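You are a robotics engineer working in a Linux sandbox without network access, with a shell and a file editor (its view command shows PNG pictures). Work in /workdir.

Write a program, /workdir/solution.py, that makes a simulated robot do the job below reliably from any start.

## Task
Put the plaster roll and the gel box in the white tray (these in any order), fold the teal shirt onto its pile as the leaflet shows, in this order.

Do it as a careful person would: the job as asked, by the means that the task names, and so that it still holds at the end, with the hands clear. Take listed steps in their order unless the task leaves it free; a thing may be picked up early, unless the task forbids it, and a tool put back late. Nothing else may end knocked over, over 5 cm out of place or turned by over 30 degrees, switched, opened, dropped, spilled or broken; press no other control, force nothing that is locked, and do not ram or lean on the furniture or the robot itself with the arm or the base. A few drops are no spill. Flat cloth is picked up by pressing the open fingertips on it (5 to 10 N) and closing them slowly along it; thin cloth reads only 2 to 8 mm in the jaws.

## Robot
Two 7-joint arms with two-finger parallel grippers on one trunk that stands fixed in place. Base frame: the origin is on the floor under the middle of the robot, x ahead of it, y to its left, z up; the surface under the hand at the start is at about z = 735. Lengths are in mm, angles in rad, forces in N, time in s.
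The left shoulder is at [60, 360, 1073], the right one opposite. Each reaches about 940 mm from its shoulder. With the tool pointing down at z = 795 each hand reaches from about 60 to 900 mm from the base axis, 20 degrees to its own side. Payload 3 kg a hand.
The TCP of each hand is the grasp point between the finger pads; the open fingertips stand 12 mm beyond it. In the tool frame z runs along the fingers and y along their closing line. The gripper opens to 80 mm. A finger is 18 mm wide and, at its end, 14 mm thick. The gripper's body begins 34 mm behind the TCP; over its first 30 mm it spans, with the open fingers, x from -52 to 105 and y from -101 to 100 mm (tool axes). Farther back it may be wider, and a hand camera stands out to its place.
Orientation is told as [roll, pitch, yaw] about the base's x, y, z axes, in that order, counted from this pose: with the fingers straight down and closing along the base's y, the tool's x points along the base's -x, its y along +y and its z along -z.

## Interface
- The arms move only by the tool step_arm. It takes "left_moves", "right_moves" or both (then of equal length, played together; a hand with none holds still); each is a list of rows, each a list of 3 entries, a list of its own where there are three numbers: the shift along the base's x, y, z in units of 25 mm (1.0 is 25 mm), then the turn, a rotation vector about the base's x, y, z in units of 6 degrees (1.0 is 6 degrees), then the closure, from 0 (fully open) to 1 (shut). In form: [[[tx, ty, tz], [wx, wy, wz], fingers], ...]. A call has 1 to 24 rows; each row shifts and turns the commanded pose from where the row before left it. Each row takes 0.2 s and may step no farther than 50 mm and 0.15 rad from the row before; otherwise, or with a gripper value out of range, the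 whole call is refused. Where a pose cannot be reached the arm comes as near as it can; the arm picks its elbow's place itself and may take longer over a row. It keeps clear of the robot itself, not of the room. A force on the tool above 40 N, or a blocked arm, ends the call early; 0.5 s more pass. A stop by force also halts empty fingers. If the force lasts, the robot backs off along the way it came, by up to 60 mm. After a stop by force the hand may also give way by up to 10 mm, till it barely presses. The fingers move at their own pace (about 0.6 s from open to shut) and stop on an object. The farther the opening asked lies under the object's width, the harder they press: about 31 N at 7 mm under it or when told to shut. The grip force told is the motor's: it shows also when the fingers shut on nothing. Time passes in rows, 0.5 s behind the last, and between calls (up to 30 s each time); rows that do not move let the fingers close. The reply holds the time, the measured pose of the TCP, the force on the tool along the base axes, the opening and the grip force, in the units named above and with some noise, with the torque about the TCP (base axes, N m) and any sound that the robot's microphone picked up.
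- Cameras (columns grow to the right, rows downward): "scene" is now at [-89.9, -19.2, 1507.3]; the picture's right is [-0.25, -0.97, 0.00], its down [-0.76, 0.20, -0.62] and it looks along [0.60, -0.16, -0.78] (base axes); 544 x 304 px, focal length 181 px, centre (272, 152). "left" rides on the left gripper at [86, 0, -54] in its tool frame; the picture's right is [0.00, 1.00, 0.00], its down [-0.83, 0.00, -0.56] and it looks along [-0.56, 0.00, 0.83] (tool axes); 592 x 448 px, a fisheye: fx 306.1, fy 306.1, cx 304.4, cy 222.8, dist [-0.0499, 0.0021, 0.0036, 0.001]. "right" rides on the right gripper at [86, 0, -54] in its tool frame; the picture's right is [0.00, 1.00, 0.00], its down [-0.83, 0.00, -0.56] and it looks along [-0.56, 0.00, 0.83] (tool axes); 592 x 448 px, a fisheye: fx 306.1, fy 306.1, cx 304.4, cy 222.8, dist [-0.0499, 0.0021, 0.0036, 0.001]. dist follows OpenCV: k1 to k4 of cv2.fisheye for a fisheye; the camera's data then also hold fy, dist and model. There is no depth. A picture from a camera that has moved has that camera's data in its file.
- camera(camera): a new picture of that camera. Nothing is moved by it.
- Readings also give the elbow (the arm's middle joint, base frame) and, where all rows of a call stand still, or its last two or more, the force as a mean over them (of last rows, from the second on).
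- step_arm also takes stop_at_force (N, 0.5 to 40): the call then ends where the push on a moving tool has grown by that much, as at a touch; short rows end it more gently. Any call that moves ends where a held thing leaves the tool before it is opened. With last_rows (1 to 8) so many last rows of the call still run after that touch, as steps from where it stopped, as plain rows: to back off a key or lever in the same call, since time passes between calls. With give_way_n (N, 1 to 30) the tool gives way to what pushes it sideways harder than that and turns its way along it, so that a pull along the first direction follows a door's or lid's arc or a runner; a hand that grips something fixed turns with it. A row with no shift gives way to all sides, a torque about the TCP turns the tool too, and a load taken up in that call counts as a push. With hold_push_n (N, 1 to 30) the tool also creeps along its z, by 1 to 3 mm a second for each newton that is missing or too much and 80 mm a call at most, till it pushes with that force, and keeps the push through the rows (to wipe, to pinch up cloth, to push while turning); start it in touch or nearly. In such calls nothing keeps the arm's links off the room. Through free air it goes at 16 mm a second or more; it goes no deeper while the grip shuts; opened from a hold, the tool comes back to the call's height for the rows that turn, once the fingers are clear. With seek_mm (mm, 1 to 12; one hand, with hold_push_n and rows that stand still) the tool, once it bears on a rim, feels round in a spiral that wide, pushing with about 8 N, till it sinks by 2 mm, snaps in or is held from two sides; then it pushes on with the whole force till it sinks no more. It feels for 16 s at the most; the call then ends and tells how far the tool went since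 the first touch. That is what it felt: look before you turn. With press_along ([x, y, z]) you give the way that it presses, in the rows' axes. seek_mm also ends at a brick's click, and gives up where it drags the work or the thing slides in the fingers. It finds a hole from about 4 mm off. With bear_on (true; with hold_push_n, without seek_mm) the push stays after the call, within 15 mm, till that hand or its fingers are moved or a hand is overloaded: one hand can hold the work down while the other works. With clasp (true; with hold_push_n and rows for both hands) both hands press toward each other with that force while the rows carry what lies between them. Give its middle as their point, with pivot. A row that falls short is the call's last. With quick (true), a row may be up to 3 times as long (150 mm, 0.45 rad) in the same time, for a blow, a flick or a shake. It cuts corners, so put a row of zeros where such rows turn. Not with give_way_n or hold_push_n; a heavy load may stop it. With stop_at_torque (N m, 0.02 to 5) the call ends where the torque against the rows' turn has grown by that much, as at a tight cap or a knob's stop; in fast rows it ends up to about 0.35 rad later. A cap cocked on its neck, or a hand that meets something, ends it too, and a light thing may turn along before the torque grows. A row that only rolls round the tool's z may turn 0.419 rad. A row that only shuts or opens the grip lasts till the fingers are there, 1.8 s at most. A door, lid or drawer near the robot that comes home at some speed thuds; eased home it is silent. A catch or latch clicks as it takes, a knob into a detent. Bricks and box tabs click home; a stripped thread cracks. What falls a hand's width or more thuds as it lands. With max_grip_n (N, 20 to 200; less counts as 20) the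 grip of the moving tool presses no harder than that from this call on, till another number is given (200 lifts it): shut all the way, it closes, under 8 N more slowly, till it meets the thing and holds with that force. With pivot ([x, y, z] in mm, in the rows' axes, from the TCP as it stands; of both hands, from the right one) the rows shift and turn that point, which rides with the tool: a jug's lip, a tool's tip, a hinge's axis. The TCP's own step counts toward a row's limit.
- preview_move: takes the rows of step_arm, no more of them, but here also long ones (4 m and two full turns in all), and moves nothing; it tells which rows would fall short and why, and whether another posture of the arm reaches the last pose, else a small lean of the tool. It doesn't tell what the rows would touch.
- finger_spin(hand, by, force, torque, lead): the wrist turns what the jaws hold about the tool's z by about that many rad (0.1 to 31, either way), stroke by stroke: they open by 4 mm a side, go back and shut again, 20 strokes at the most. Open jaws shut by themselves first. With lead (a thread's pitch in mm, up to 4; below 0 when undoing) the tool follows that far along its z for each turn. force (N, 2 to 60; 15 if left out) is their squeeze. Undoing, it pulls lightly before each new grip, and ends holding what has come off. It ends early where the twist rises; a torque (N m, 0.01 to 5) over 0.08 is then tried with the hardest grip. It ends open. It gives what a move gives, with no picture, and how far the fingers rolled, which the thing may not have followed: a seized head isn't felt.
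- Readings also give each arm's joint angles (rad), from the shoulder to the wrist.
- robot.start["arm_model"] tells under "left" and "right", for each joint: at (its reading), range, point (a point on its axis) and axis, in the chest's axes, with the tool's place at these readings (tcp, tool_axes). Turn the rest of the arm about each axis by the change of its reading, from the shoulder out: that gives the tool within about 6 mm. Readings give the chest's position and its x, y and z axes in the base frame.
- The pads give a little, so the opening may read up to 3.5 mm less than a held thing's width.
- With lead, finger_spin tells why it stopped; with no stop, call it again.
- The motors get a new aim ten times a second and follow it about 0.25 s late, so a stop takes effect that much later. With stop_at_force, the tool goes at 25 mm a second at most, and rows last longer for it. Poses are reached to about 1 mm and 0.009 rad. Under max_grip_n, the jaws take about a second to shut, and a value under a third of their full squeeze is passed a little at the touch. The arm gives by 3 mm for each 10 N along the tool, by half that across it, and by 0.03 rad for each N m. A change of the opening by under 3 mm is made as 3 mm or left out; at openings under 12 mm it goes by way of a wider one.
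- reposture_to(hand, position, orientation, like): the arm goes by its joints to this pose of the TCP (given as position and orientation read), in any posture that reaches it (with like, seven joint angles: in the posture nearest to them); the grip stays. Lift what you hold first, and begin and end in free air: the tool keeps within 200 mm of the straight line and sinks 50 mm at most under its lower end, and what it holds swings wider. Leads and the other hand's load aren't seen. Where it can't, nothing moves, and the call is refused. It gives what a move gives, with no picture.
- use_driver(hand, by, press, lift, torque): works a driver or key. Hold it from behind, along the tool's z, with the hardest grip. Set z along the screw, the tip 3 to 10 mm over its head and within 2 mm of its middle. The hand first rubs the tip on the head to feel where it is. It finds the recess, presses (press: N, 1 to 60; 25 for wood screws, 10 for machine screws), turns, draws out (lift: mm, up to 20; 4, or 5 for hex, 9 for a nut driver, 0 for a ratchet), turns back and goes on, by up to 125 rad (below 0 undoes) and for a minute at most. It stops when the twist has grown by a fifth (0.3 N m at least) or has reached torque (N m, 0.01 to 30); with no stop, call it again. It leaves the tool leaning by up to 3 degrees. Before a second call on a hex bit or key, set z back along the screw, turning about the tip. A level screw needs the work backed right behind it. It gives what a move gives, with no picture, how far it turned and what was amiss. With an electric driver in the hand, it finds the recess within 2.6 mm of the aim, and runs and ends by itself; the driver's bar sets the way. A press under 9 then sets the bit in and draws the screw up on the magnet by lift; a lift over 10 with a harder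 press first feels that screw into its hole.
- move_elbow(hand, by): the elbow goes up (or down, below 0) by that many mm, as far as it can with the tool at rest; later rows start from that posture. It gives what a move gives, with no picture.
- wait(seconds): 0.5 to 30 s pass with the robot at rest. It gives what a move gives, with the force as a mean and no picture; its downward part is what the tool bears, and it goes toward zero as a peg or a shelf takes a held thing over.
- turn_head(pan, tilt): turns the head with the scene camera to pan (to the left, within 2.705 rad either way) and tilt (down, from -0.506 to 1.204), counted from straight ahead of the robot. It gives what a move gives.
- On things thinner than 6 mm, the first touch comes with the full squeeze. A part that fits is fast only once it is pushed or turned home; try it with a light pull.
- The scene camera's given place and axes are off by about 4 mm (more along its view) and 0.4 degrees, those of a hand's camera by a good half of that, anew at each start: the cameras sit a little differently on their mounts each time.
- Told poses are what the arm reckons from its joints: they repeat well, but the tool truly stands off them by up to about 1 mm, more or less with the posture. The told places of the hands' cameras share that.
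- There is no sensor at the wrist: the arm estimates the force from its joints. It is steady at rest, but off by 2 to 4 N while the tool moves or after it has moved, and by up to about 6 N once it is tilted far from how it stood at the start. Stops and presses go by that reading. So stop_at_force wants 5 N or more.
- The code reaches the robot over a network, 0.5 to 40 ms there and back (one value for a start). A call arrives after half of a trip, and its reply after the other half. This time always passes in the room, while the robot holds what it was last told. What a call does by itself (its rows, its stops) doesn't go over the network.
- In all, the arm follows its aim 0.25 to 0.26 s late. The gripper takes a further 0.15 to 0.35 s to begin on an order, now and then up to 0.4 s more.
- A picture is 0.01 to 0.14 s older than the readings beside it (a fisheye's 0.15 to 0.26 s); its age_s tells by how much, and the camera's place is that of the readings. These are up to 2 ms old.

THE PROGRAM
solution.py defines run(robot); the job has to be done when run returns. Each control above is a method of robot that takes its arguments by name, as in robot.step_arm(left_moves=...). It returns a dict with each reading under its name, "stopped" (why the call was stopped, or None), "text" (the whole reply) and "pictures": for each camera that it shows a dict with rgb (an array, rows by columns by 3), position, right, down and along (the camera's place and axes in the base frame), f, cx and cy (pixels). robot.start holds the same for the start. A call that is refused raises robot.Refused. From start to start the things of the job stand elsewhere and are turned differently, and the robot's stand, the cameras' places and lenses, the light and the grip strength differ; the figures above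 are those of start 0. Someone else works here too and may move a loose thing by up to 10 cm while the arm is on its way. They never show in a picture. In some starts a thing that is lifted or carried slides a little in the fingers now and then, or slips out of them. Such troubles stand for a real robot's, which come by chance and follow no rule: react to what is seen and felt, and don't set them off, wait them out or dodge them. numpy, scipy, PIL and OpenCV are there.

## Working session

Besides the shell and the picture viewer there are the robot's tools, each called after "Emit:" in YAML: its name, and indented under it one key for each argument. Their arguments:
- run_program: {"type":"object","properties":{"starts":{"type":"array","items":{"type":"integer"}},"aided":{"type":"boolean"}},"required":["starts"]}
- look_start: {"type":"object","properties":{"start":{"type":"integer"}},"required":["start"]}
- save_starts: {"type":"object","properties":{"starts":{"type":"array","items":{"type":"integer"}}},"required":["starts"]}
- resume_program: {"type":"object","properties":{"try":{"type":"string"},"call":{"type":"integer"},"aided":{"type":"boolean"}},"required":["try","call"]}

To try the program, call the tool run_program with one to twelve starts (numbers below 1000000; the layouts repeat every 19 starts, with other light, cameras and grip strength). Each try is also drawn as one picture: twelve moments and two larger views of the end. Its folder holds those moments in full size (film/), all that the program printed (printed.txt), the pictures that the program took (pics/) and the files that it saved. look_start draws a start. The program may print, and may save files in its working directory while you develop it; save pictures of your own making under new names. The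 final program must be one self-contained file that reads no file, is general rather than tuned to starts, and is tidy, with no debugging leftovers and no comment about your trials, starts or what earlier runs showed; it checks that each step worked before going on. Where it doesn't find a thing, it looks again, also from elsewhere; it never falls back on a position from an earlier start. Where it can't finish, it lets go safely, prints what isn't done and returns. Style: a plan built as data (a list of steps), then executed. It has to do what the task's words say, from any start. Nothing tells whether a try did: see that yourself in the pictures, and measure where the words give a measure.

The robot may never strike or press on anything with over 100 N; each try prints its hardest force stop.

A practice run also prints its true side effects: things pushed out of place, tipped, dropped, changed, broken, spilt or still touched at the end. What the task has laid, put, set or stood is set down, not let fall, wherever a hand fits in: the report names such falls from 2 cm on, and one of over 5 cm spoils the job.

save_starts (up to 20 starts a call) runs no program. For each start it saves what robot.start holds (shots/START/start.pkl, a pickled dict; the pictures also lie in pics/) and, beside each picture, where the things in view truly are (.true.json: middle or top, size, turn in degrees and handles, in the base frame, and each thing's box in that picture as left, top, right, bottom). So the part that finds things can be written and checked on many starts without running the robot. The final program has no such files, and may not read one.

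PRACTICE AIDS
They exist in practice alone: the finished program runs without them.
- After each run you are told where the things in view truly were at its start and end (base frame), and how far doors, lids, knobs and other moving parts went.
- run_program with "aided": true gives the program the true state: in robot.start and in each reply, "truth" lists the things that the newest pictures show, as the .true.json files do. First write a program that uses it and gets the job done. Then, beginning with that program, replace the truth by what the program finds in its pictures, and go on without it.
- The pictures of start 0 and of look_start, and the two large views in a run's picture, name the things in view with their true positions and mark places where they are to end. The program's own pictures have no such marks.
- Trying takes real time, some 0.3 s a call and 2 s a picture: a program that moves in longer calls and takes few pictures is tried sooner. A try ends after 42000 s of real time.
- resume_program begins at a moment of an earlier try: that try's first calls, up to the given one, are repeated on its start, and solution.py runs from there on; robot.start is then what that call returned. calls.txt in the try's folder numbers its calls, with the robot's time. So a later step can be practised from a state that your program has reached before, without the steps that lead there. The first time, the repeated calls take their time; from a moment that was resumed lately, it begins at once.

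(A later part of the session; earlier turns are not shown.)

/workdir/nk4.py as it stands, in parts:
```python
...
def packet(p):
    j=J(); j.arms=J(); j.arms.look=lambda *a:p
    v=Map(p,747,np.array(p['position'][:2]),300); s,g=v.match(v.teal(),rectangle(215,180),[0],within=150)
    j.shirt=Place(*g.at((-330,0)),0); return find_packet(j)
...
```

```bash
cd /workdir; cat c3_cloth.py; cat c4_plan.py
```

```text
# ---------------------------------------------------------------------------- finding the shirts

# Half of the spread shirt's outline, from the middle of the hem: u to the collar, v sideways.
HALF_SHIRT = np.array([(0, 0), (0, 165), (260, 165), (247, 203), (337, 257), (405, 135),
                       (435, 60), (447, 53), (434, 28), (430, 0)], float)
SHIRT_MIDDLE = (220, 0)
FOLD_LINE = 94.0                # half the width of a folded shirt
FOLDED_LENGTH = 229.0
COLLAR_WIDTH = 106.0
STATIONS = np.arange(10, 401, 10)
CLOTH = TABLE + 5               # the plane in which the shirt's outline is read

# The pad and the four toes of the print, from the middle of a folded shirt.
PAW = np.array([(-46, -0.7), (-23.3, -33.4), (-5.7, -12.9), (-6, 12.4), (-24.1, 32.2)])
PILE_PRINT = TABLE + 31
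PILE_TOP = TABLE + 42
NEAT = 25.0                     # how far a folded shirt's edges may lie from the pile's

# Where the searches begin: ahead of the right arm, and farther to its right.
SHIRT_LOOKOUT = np.array([620.0, -200.0])
PILE_LOOKOUT = np.array([560.0, -600.0])

Sight = namedtuple("Sight", "place view mask")


def half_shirt(side):
    return HALF_SHIRT * (1, side)


def shirt_outline(folded):
    """The shirt's outline with the sides named folded in."""
    outline = np.vstack([half_shirt(1), half_shirt(-1)[-2:0:-1]])
    for side in folded:
        outer = side * outline[:, 1] > FOLD_LINE
        outline[outer] = np.c_[np.where(outline[outer, 0] > 0, 421, 0), np.full(outer.sum(), side * FOLD_LINE)]
    return outline


def find_shirt(job, folded, edge):
    """Finds the shirt, by the middle of its hem, from the part of its edge whose shape is known."""
    near = job.shirt.at(SHIRT_MIDDLE) if job.shirt else SHIRT_LOOKOUT
    for shift in ((0, 0), (0, 0), (-40, 120), (-40, -120), (-90, 0)):
        view = Map(job.arms.look("right", near + shift - (10, 0)), CLOTH, near, 450)
        mask = view.teal()
        score, guess = max((view.match(mask, shirt_outline(sides), np.arange(-40, 41, 5))
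                            for sides in (folded, folded[:-1])), key=lambda entry: entry[0])
        if score < 0.5:
            continue
        shirt, share = max((view.fit(mask, edge, start) for start in (guess, job.shirt or guess)),
                           key=lambda entry: entry[1])
        middle = shirt.at(SHIRT_MIDDLE)
        agreed = score > 0.7 and np.linalg.norm(middle - guess.at(SHIRT_MIDDLE)) < 25
        if (share > 0.55 or agreed) and np.linalg.norm(middle - near) < 130:
            job.shirt = shirt
            return Sight(shirt, view, mask)
        near = guess.at(SHIRT_MIDDLE)
    raise Trouble("the shirt was not found")


def side_edge(sight, side, stations):
    """How far the cloth reaches to one side of the shirt's middle at these distances from the hem."""
    starts = sight.place.at([(u, side * 30) for u in stations])
    return 30 + sight.view.run_of(sight.mask, starts, side * sight.place.axes[1], 240)


def unmoved(arms, sight):
    """Whether the cloth under the right hand still lies as it was seen."""
    view = Map(arms.picture("right"), sight.view.z, arms.pose("right").xy, 90, 2.0)
    points = view.points(view.seen)
    changed = (sight.view.sample(sight.mask, points) > 0.5) != view.teal()[view.seen]
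    return np.mean(changed * sight.view.sample(sight.view.seen, points)) < 0.12


def spot_paw(picture, near):
    """The place of the folded shirt that shows its paw and the height of that print, or None."""
    view = Map(picture, PILE_PRINT, near, 300)
    _, _, stats, centres = cv2.connectedComponentsWithStats((~view.teal()).astype(np.uint8), connectivity=4)
    areas, centres = stats[:, cv2.CC_STAT_AREA], centres[:, ::-1] * view.scale + view.origin
    blobs = centres[(areas > 150) & (areas < 2600)]
    model = (PAW - PAW.mean(axis=0)) @ (1, 1j)
    best = (3.0, None)
    for pad in centres[(areas > 800) & (areas < 2600)]:
        for yaw in range(0, 360, 10):
            shown = blobs[cdist(Place(*pad, yaw).at(PAW - PAW[0]), blobs).argmin(axis=1)]
            middle = shown.mean(axis=0)
            factor = np.vdot(model, (shown - middle) @ (1, 1j)) / np.vdot(model, model)
            error = np.sqrt(np.mean(np.abs((shown - middle) @ (1, 1j) - factor * model) ** 2))
            if error < best[0] and 0.85 < abs(factor) < 1.35:
                paw = Place(*(view.camera[:2] + (middle - view.camera[:2]) / abs(factor)), np.angle(factor, deg=True))
                height = view.camera[2] - (view.camera[2] - PILE_PRINT) / abs(factor)
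                best = (error, (Place(*paw.at(-PAW.mean(axis=0)), paw.yaw), height))
    return best[1]


def find_paw(job, near):
    """The uppermost shirt of the pile and the height of its print, seen from straight above."""
    for shift in ((0, 0), (0, 0), (-70, -130), (-70, 130), (60, 0), (-120, 0)):
        found = spot_paw(job.arms.look("right", near + shift + (30, 0), 1010), near + shift)
        if found and np.linalg.norm(found[0].xy - near) < 50:
            return found
        near = found[0].xy if found else near
    return None


def find_packet(job):
    """The middle of the shirt that lies folded on the table."""
    near = job.shirt.at((330, 0))
    outline = rectangle(215, 180)
    for shift in ((30, 0), (30, 0), (-40, 80), (-40, -80)):
        view = Map(job.arms.look("right", near + shift, 1010), TABLE + 12, near, 250)
        mask = view.teal()
        score, guess = view.match(mask, outline, job.shirt.yaw + np.arange(-20, 21, 5))
        if score > 0.6 and np.linalg.norm(guess.xy - near) < 70:
            stations = np.arange(-85, 71, 5)
            left, right = (view.run_of(mask, guess.at(np.c_[stations, 0 * stations]), side * guess.axes[1], 150)
                           for side in (1, -1))
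            slope, offset = theilslopes((left - right) / 2, stations, method="joint")[:2]
            packet = Place(*guess.at((0, offset)), guess.yaw + np.degrees(slope))
            return Sight(packet, view, mask)
        near = guess.xy if score > 0.6 else near
    raise Trouble("the folded shirt was not found")


def end_of(sight, way):
    """How far the folded shirt reaches from its middle toward the collar (1) or the fold (-1)."""
    starts = sight.place.at([(0, v) for v in range(-20, 21, 5)])
    return np.median(sight.view.run_of(sight.mask, starts, way * sight.place.axes[0], 240))


def length_of(sight):
    return end_of(sight, 1) + end_of(sight, -1)


def collar_offset(sight):
    """How far the collar, whose tips show beyond the hem, lies to the left of the folded shirt's middle."""
    across = np.arange(20, 86)
    tips = []
    for side in (1, -1):
        starts = sight.place.at(np.c_[0 * across, side * across])
        reach = sight.view.run_of(sight.mask, starts, sight.place.axes[0], 200)
        tips.append(side * across[reach >= reach.max() - 1].mean())
    return np.mean(tips) if abs(tips[0] - tips[1] - COLLAR_WIDTH) < 20 else 0.0


# ---------------------------------------------------------------------------- handling cloth

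# An edge of the cloth, the way into the cloth, the tool's angles, and how much cloth to gather.
Grip = namedtuple("Grip", "edge inward yaw pitch depth")

PRESS = {"hold_push_n": 7, "press_along": [0, 0, -1]}

# Letting go of a gathered edge, row by row: the opening, how far it is stroked flat, and the lift.
SIDE_RELEASE = ((12, 0, 0), (26, 0, 1), (40, 0, 2), (40, 10, 4), (40, 22, 6), (40, 34, 9), (40, 40, 50))
HEM_RELEASE = ((12, 0, 0), (26, 0, 0), (40, 0, 0), (40, 10, 0), (40, 22, 1), (40, 34, 2), (40, 46, 5), (40, 48, 50))


def holds_cloth(arms, hand):
    return arms.width(hand) > 1.2


def pinch_end(hand, grip, z):
    """The hand where its fingers meet."""
    return leaned(hand, Pose(*(grip.edge + grip.inward * grip.depth), z, grip.yaw, grip.pitch, opening=0))


def pinch_start(hand, grip, z):
    """The open hand with one fingertip just off the edge and the other on the cloth."""
    opening = grip.depth + 4
    return pinch_end(hand, grip, z).moved(-grip.inward * opening / 2, opening=opening)


def pinch_stroke(start, grip):
    """Poses that settle, then close the fingers while the inner one stays where it is."""
    return [start] * 3 + [start.moved(grip.inward * grip.depth * np.clip(k - 1, 0, 8) / 16,
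                                      opening=start.opening * max(0, 1 - k / 8)) for k in range(1, 11)]


def hover(arms, grips):
    arms.park([hand for hand in HANDS if hand not in grips])
    arms.travel({hand: pinch_start(hand, grip, 880) for hand, grip in grips.items()}, rest=3)


def pinch(arms, grips, z):
    """Presses the open fingertips on edges of the cloth and gathers them.  Lets go if a hand gets none."""
    missing = grips
    for _ in range(4):
        starts = {hand: pinch_start(hand, grip, z) for hand, grip in missing.items()}
        arms.move({hand: [start.moved(up=35), start] for hand, start in starts.items()})
        arms.move({hand: pinch_stroke(start, missing[hand]) for hand, start in starts.items()}, **PRESS)
        if any(arms.width(hand) > 14 for hand in missing):
            arms.move({hand: [arms.pose(hand)] * 3 for hand in missing})
        missing = {hand: grip._replace(edge=grip.edge + 4 * grip.inward) for hand, grip in missing.items()
                   if not holds_cloth(arms, hand)}
        if not missing:
            return True
        arms.move({hand: [arms.pose(hand).moved(up=35)] for hand in missing})
    arms.move({hand: [arms.pose(hand).but(opening=40)] for hand in grips})
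    arms.park()
    return False


def swing(begin, end, steps):
    """Poses on an arch that keeps the flap hanging slack over its fold."""
    apex = 0.425 * np.linalg.norm(end.xy - begin.xy)
    poses = []
    for k in range(1, steps + 1):
        share = k / steps if 2 * k <= steps else (1 - np.cos(np.pi * k / steps)) / 2
        off = abs(2 * share - 1)
        rise = 1 - off ** 1.3 if 2 * k <= steps else np.sqrt(1 - off ** 2)
        poses.append(begin.toward(end, share).moved(up=apex * rise))
    return poses


def fold_over(arms, grips, shift, landings, steps):
    """Draws the pinched shirt along by the shift and swings the pinched edge over to the landings."""
    ways = {}
    for hand, grip in grips.items():
        held = arms.pose(hand).moved(3 * grip.inward, 6)
        drawn = leaned(hand, held.moved(shift))
        drag = [held.toward(drawn, share) for share in np.linspace(0, 1, 2 + int(np.linalg.norm(shift) / 30))]
        ways[hand] = drag + [leaned(hand, pose) for pose in swing(drawn, landings[hand], steps)]
    for _ in range(4):
        if arms.move(ways):
            return
        gaps = sum(cdist([arms.pose(hand)[:3]], np.array(way)[:, :3])[0] for hand, way in ways.items())
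        ways = {hand: way[min(gaps.argmin() + 1, len(way) - 1):] for hand, way in ways.items()}
    raise Trouble("the hands could not swing the cloth over")


def release(arms, onward, rows):
    """Opens the fingers and strokes the gathered edges flat as the hands leave them."""
    arms.move({hand: [leaned(hand, arms.pose(hand).moved(way * (opening / 2 - 2 + stroke), up, opening=opening))
                      for opening, stroke, up in rows] for hand, way in onward.items()})
    arms.move({hand: [arms.pose(hand).moved((0, 40 * SIDE[hand]), 90)] for hand in onward})
    arms.park()


# ---------------------------------------------------------------------------- the side folds

CUFF = (299, 234)
CUFF_SLANT = 31
HEM_CORNER = (22, 165)
SIDE_GATHER = 28
LOOSE = 35.0                    # cloth this far beyond its fold line has not been folded in

# The folds run in a little toward the collar, so that the sleeves overlap and stiffen that end.
TAPER = 1.3
# By side: how far inside its line a fold is aimed, and the slack that is left in the sleeve.
CREASE_INSET = {1: 2, -1: 4}
SLEEVE_SLACK = {1: 37, -1: 18}


def side_grip(sight, side, hand, point, slant, pitch):
    """A grip square to a slanting edge, or as nearly so as the hand can reach."""
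    for turn in [*range(slant, slant // 2, -5), slant // 2]:
        yaw = sight.place.yaw + side * turn
        grip = Grip(sight.place.at(np.multiply(point, (1, side))), -side * heading(yaw + 90), yaw, pitch, SIDE_GATHER)
        if reaches(hand, pinch_end(hand, grip, TABLE)):
            break
    return grip


def side_grips(sight, side):
    """Grips on what lies beyond the fold line: the near hand takes the sleeve and the other the hem."""
    # The hand at the hem leans back from the other one, as far as the trunk leaves it room.
    lean = np.interp(sight.place.x, (380, 450), (-6, -18)) if side > 0 else -18
    parts = ((CUFF, CUFF_SLANT, 0, STATIONS[STATIONS > 230]), (HEM_CORNER, 0, lean, STATIONS[STATIONS < 130]))
    grips = {}
    for hand, (point, slant, pitch, stations) in zip(HANDS[::side], parts):
        reach = side_edge(sight, side, stations)
        if reach.max() < FOLD_LINE + LOOSE:
            continue
        if abs(side_edge(sight, side, [point[0]])[0] - point[1]) > 12:
            point, slant = (max(20, stations[reach.argmax()]), reach.max()), 0
        grips[hand] = side_grip(sight, side, hand, point, slant, pitch)
    return grips


def side_landings(shirt, side, grips, shift):
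    """Where the hands come down: their grips mirrored in the fold line of the shifted shirt."""
    crease = Place(*shirt.at((0, side * (FOLD_LINE - CREASE_INSET[side]))), shirt.yaw - side * TAPER)
    landings = {}
    for hand, grip in grips.items():
        u, v = crease.local(grip.edge + grip.inward * grip.depth)
        sleeve = SIDE[hand] == side
        spot = crease.at((u, side * SLEEVE_SLACK[side] * sleeve - v)) + shift
        z = TABLE + (15 if sleeve and side < 0 else 11)
        landings[hand] = Pose(*spot, z, 2 * shirt.yaw - grip.yaw, grip.pitch, opening=0)
    return landings


def shift_into_reach(job, grips):
    """How far to draw the spread shirt to the left so that the left hand reaches its part of both folds."""
    shirt = job.shirt
    room = shirt.local(job.tray.at(TRAY))[:, 1].min() - 175
    for leftward in np.arange(15, max(16, min(room, 170)), 5):
        shift = np.array([-min(20, leftward / 6), leftward])
        corner = Pose(*(shirt.at(np.multiply(HEM_CORNER, (1, -1))) + shift - (0, 15)), TABLE, pitch=-18)
        landings = side_landings(shirt, 1, grips, shift - (0, 35))
        if reaches("left", corner) and all(reaches(hand, leaned(hand, pose, 14)) for hand, pose in landings.items()):
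            break
    return shift


def fold_side(job, side):
    """Folds one side with its sleeve in, till nothing of it lies beyond the fold line."""
    arms = job.arms
    folded = [1] if side < 0 else []
    edge = job.edge if folded else along_line(half_shirt(-1), 6)
    for attempt in range(5):
        sight = find_shirt(job, folded, edge)
        grips = side_grips(sight, side)
        if not grips:
            straight = np.c_[STATIONS, side * side_edge(sight, side, STATIONS)]
            ends = along_line(HALF_SHIRT[:2] * 0.4, 6), along_line(HALF_SHIRT[6:], 6)
            job.edge = np.vstack([straight, *ends, *(part * (1, -1) for part in ends)])
            return
        hover(arms, grips)
        if "right" in grips and attempt < 2 and not unmoved(arms, sight):
            continue
        if not pinch(arms, grips, TABLE + 7):
            continue
        shift = np.zeros(2)
        if len(grips) == 2:
            shift = shift_into_reach(job, grips) if side > 0 else -15 * sight.place.axes[1]
        landings = side_landings(sight.place, side, grips, shift)
        fold_over(arms, grips, shift, {hand: leaned(hand, pose) for hand, pose in landings.items()}, 10)
        release(arms, {hand: -side * heading(pose.yaw + 90) for hand, pose in landings.items()}, SIDE_RELEASE)
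        job.shirt, folded = sight.place.moved(shift), [1, -1] if side < 0 else [1]
    raise Trouble("a side of the shirt would not stay folded in")


# ---------------------------------------------------------------------------- the hem

HEM_GATHER = 38
HEM_LANDING = 410               # from where the hem lay to the collar, less what the fold takes up


def hem_grips(sight):
    """Grips just inside both corners of the hem, and where they come down on the shoulders."""
    shirt, forward = sight.place, sight.place.axes[0]
    corners = {side: np.median(side_edge(sight, side, range(15, 46, 5))) for side in (1, -1)}
    shoulders = {side: np.median(side_edge(sight, side, range(360, 401, 5))) for side in (1, -1)}
    drift = (shoulders[1] - shoulders[-1] - corners[1] + corners[-1]) / 2
    grips, landings = {}, {}
    for hand, side in SIDE.items():
        v, yaw = side * (corners[side] - 14), shirt.yaw - side * 90
        hem = 40 - np.median(sight.view.run_of(sight.mask, shirt.at([(40, v + k) for k in (-6, 0, 6)]), -forward, 80))
        grips[hand] = Grip(shirt.at((hem, v)), forward, yaw, -14, HEM_GATHER)
        landings[hand] = Pose(*shirt.at((HEM_LANDING - HEM_GATHER, v + drift)), TABLE + 17, yaw, -14, opening=0)
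    return grips, landings


def fold_hem(job):
    """Both hands take the hem, draw the shirt into reach and lay the hem up to the collar."""
    arms = job.arms
    for attempt in range(4):
        sight = find_shirt(job, [1, -1], job.edge)
        forward = sight.place.axes[0]
        grips, landings = hem_grips(sight)
        for back in range(20, 201, 10):
            if all(reaches(hand, pose.moved((60 - back) * forward)) for hand, pose in landings.items()):
                break
        shift = -back * forward
        hover(arms, grips)
        if attempt < 2 and not unmoved(arms, sight):
            continue
        if not pinch(arms, grips, TABLE + 11):
            continue
        fold_over(arms, grips, shift, {hand: pose.moved(shift) for hand, pose in landings.items()}, 16)
        release(arms, dict.fromkeys(HANDS, forward), HEM_RELEASE)
        job.shirt = sight.place.moved(shift)
        if length_of(find_packet(job)) < FOLDED_LENGTH + 2 * NEAT:
            return
    raise Trouble("the hem would not stay folded up")


# ---------------------------------------------------------------------------- onto the pile

# A deep pinch doubles the fold over along its width, which keeps the hanging shirt from pleating.
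FOLD_GATHER = 75
FULL_PINCH = 8.0                # the jaws read less where some layers have slid out under a fingertip
TAKEN_UP = 34                   # the pinched shirt hangs so much shorter than it lay
FOLD_OPENS = 56                 # the gathered fold comes to lie so far beyond the fingertips
CARRY_HEIGHT = 1000.0
PRINT_AHEAD = 16                # a shirt laid like this shows its print so much nearer the collar end

# Undoing a pinch, in the rows of a release.
UNGATHER = ((20, 0, 2), (40, 0, 4), (60, 0, 6), (78, 0, 8), (78, 0, 8), (78, 0, 8), (78, 0, 60))
# Leaving the laid fold, row by row: the way back, the lift and the lean.  The hand first turns past
# upright with its lower finger at rest, so that the fold slides off it, and only then draws back.
FOLD_DROP = ((-2, 10, 46), (-8, 16, 38), (-12, 20, 30), (-14, 22, 22), (-14, 24, 14),
             (-12, 24, 6), (-8, 26, -2), (-2, 28, -10), (6, 30, -18))
FOLD_STROKE = ((25, 28, -18), (45, 22, -18), (60, 18, -18), (76, 14, -12), (92, 9, -6),
               (108, 5, 0), (124, 7, 0), (126, 100, 0), (30, 180, 0))
# Where the laid shirt is smoothed, from the middle that its print marks, and each stroke's first opening.
INSIDE_COLLAR = (82, 50)
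SMOOTHING = (INSIDE_COLLAR, (45, 30), INSIDE_COLLAR, (0, 36), (-104, 46))


def find_pile(job):
    found = find_paw(job, PILE_LOOKOUT)
    if not found:
        raise Trouble("the pile was not found")
    job.pile, job.print_height = found


def calibrate_camera(job):
    """Looks at the pile again with the hand turned by a right angle: the camera's error turns with it.

    That error would count twice, at the pinch and at the pile, since the shirt is turned round between them.
    """
    turned = spot_paw(job.arms.look("right", job.pile.xy + (0, 30), 1010, yaw=90), job.pile.xy)
    if turned and np.linalg.norm(turned[0].xy - job.pile.xy) < 18:
        error = (turned[0].xy - job.pile.xy) @ (1, 1j) / (1j - 1)
        job.arms.camera_error["right"] = np.array([error.real, error.imag])
        job.pile = job.pile.moved(-job.arms.camera_error["right"])


def lift_by_fold(arms, forward):
    """Peels the pinched shirt off the table, going toward its collar as far as the arm reaches."""
    held = arms.pose("right")
    high = held.but(z=CARRY_HEIGHT)
    ahead = next((far for far in range(150, 0, -10) if reaches("right", high.moved(far * forward))), 0)
    arms.move({"right": [held.moved(3 * forward, 10), held.moved(0.6 * ahead * forward, 150),
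                         high.moved(ahead * forward)]}, step=30)


def way_down(pile, sight, lean):
    """From beyond the pile's far edge: the collar trails onto it, then the fold is laid over toward the robot.

    Turning over swaps the shirt's sides.  The way runs so that its collar and its outline share any offset.
    """
    length, aside = np.clip(length_of(sight), 200, 235), collar_offset(sight) / 2
    touching, end = PILE_TOP + length - TAKEN_UP, FOLD_OPENS - length / 2
    marks = ((158, CARRY_HEIGHT, 15), (158, touching - 15, 15), (114, touching - 20, 20),
             (end + 43, PILE_TOP + 46, lean - 12), (end, PILE_TOP + 29, lean), (end, PILE_TOP + 27, lean))
    return [Pose(*pile.at((u, aside)), z, pile.yaw - 90, 0, roll, 0) for u, z, roll in marks]


def leave_fold(arms, laid, forward):
    """Opens the hand, lets the fold drop off the lower finger and strokes it flat with the other."""
    for _ in range(3):
        arms.move({"right": [laid.moved(-5 * forward, 5, opening=24)] * 2})
        if arms.width("right") > 20:
            break
    for rows in (FOLD_DROP, FOLD_STROKE):
        arms.move({"right": [laid.moved(-back * forward, up, roll=min(lean, laid.roll), opening=76)
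                             for back, up, lean in rows]})


def lay_on_pile(job, sight):
    """Turns the hanging shirt round and lets it down on the pile.  False if it has left the fingers."""
    arms = job.arms
    for lean in (52, 44, 36):
        over = way_down(job.pile, sight, lean)[0]
        if not arms.move({"right": [over] * 4}):
            arms.travel({"right": over}, rest=3)
        if not holds_cloth(arms, "right"):
            return False
        found = spot_paw(arms.picture("right"), job.pile.xy)
        if found and np.linalg.norm(found[0].xy - job.pile.xy) > 15:
            job.pile = found[0]
        way = way_down(job.pile, sight, lean)[1:]
        if arms.move({"right": way}, step=22):
            leave_fold(arms, way[-1], job.pile.axes[0])
            return True
    raise Trouble("the hand could not get down to the pile")


def turn_onto_pile(job):
    """Lifts the folded shirt by its fold, turns it over and lays it on the pile."""
    arms = job.arms
    for attempt in range(5):
        sight = find_packet(job)
        packet, forward = sight.place, sight.place.axes[0]
        grips = {"right": Grip(packet.at((-end_of(sight, -1), 0)), forward, packet.yaw + 90, 0, FOLD_GATHER)}
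        hover(arms, grips)
        if attempt < 2 and not unmoved(arms, sight):
            continue
        if not pinch(arms, grips, TABLE + 16):
            continue
        if attempt < 2 and arms.width("right") < FULL_PINCH:
            release(arms, {"right": -forward}, UNGATHER)
            continue
        lift_by_fold(arms, forward)
        if holds_cloth(arms, "right") and lay_on_pile(job, sight):
            return
    raise Trouble("the folded shirt would not stay in the fingers")


def smooth(job):
    """Presses lightly on the laid shirt and parts the fingers across it, from inside the collar to the fold."""
    arms, pile = job.arms, job.pile
    found = find_paw(job, pile.xy)
    laid = found[0] if found else pile.moved(PRINT_AHEAD * pile.axes[0])
    limits = np.array([FOLDED_LENGTH / 2 - 10, NEAT])
    for u, opening in SMOOTHING:
        point = pile.at(np.clip(pile.local(laid.at((u, 0))), -limits, limits))
        spot = Pose(*point, PILE_TOP + 24, pile.yaw, opening=opening)
        if arms.move({"right": [spot.moved(up=50), spot]}):
            parting = [spot.toward(spot.but(opening=OPEN), k / 6) for k in range(1, 7)]
            arms.move({"right": [spot] * 5 + parting}, **PRESS)
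        arms.rise(["right"], PILE_TOP + 75)


def check_pile(job):
    """The print on top has to be higher than the pile's was and in line with it, with no cloth far outside."""
    pile = job.pile
    found = find_paw(job, pile.xy)
    if not found or found[1] < job.print_height + 12:
        raise Trouble("the shirt does not show its print on top of the pile")
    off = np.abs(pile.local(found[0].xy) - (PRINT_AHEAD, 0)).max()
    view = Map(job.arms.picture("right"), PILE_TOP + 10, pile.xy, 220)
    outside = along_line(rectangle(FOLDED_LENGTH + 2 * NEAT, 2 * FOLD_LINE + 2 * NEAT), 4, closed=True)
    spilt = view.sample(view.teal(), pile.at(outside)).mean()
    if off > NEAT or spilt > 0.02 or abs(wrapped(found[0].yaw - pile.yaw)) > 10:
        raise Trouble("the shirt does not lie square on the pile")

# ---------------------------------------------------------------------------- the plan

Step = namedtuple("Step", "words action arguments", defaults=((),))

PLAN = [
    Step("find the tray", find_tray),
    Step("put the plaster roll in the tray", put_in_tray, (ROLL,)),
    Step("put the gel box in the tray", put_in_tray, (BOX,)),
    Step("see that the plaster roll is still in the tray", put_in_tray, (ROLL,)),
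    Step("fold the shirt's left side and sleeve in", fold_side, (1,)),
    Step("fold the shirt's right side and sleeve in", fold_side, (-1,)),
    Step("fold the hem up to the collar", fold_hem),
    Step("find the pile", find_pile),
    Step("calibrate the hand camera on the pile", calibrate_camera),
    Step("turn the shirt over onto the pile", turn_onto_pile),
    Step("smooth the shirt", smooth),
    Step("see that the shirt lies square on the pile", check_pile),
]


class Job:
    """The arms, and where things were last seen."""

    def __init__(self, robot):
        self.arms = Arms(robot)
        self.tray = self.shirt = self.pile = None
        self.print_height = None
        self.edge = None        # the part of the shirt's outline that the next fold leaves as it is


def withdraw(arms):
    """Sets down what a hand still holds, lets go of it and lifts both hands clear."""
    for hand in HANDS:
        if arms.opening[hand] == 0 and holds_cloth(arms, hand):
            arms.move({hand: [arms.pose(hand).but(z=TABLE + 10)]}, stop_at_force=8)
            open_on(arms, hand, arms.width(hand) + 15)
    arms.rise(height=950)


def run(robot):
    job = Job(robot)
    for number, step in enumerate(PLAN):
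        try:
            step.action(job, *step.arguments)
        except (Trouble, robot.Refused) as trouble:
            print(f"Stopped: {trouble}.")
            print("Not done:", "; ".join(rest.words for rest in PLAN[number:]))
            break
    else:
        print("The roll and the box are in the tray, and the shirt lies folded on its pile.")
    withdraw(job.arms)
```

```bash
cd /workdir; for s in 420 424; do ls runs/046_start$s/pics/*left.png | head -8 | tr '\n' ' '; echo; sed -n 1,26p runs/046_start$s/calls.txt | tr '\n' ';'; echo; done; python3 - <<'E'
import cv2,glob,numpy as np
rows=[]
for s in (420,424):
    L=sorted(glob.glob(f'runs/046_start{s}/pics/*_left.png'))[2:7]
    rows.append(np.hstack([cv2.resize(cv2.imread(f),None,fx=.55,fy=.55,interpolation=cv2.INTER_AREA) for f in L]))
cv2.imwrite('v/b.png',np.vstack(rows))
E
```

```text
runs/046_start420/pics/000_left.png runs/046_start420/pics/003_left.png runs/046_start420/pics/006_left.png runs/046_start420/pics/008_left.png runs/046_start420/pics/018_left.png runs/046_start420/pics/020_left.png runs/046_start420/pics/031_left.png runs/046_start420/pics/034_left.png 
1 2.1 s step_arm;2 4.0 s step_arm;3 4.0 s camera;4 5.9 s step_arm;5 5.9 s camera;6 9.5 s step_arm;7 9.5 s camera;8 10.7 s step_arm;9 12.8 s step_arm;10 14.0 s step_arm;11 15.5 s step_arm;12 16.6 s step_arm;13 17.5 s step_arm;14 19.8 s step_arm;15 19.8 s camera;16 23.3 s step_arm;17 23.3 s camera;18 24.5 s step_arm;19 26.6 s step_arm;20 27.8 s step_arm;21 30.4 s step_arm;22 32.8 s step_arm;23 33.7 s step_arm;24 34.8 s step_arm;25 37.1 s step_arm;26 37.1 s camera;
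runs/046_start424/pics/000_left.png runs/046_start424/pics/003_left.png runs/046_start424/pics/005_left.png runs/046_start424/pics/008_left.png runs/046_start424/pics/017_left.png runs/046_start424/pics/020_left.png runs/046_start424/pics/031_left.png runs/046_start424/pics/033_left.png 
1 1.4 s step_arm;2 3.1 s step_arm;3 3.1 s camera;4 5.0 s step_arm;5 5.0 s camera;6 8.3 s step_arm;7 8.4 s camera;8 9.5 s step_arm;9 11.6 s step_arm;10 12.8 s step_arm;11 14.5 s step_arm;12 15.6 s step_arm;13 16.5 s step_arm;14 18.8 s step_arm;15 18.8 s camera;16 22.0 s step_arm;17 22.1 s camera;18 23.3 s step_arm;19 25.4 s step_arm;20 26.6 s step_arm;21 28.9 s step_arm;22 31.3 s step_arm;23 32.6 s step_arm;24 33.7 s step_arm;25 36.0 s step_arm;26 36.0 s camera;
```

View /workdir/v/b.png

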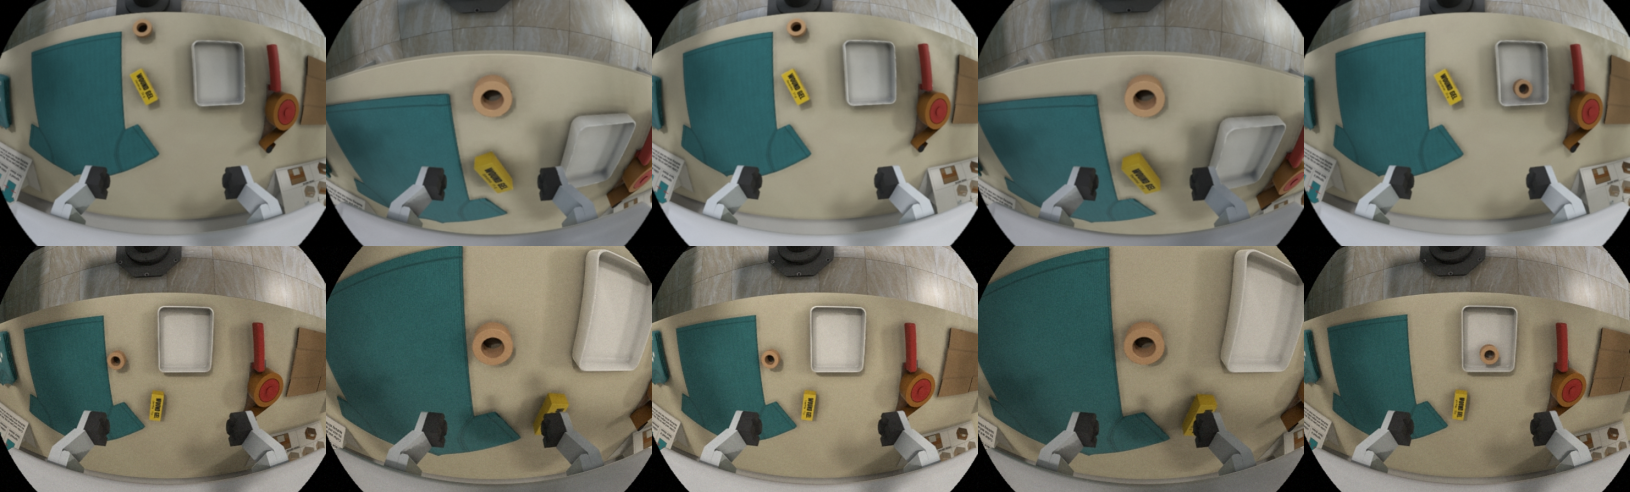

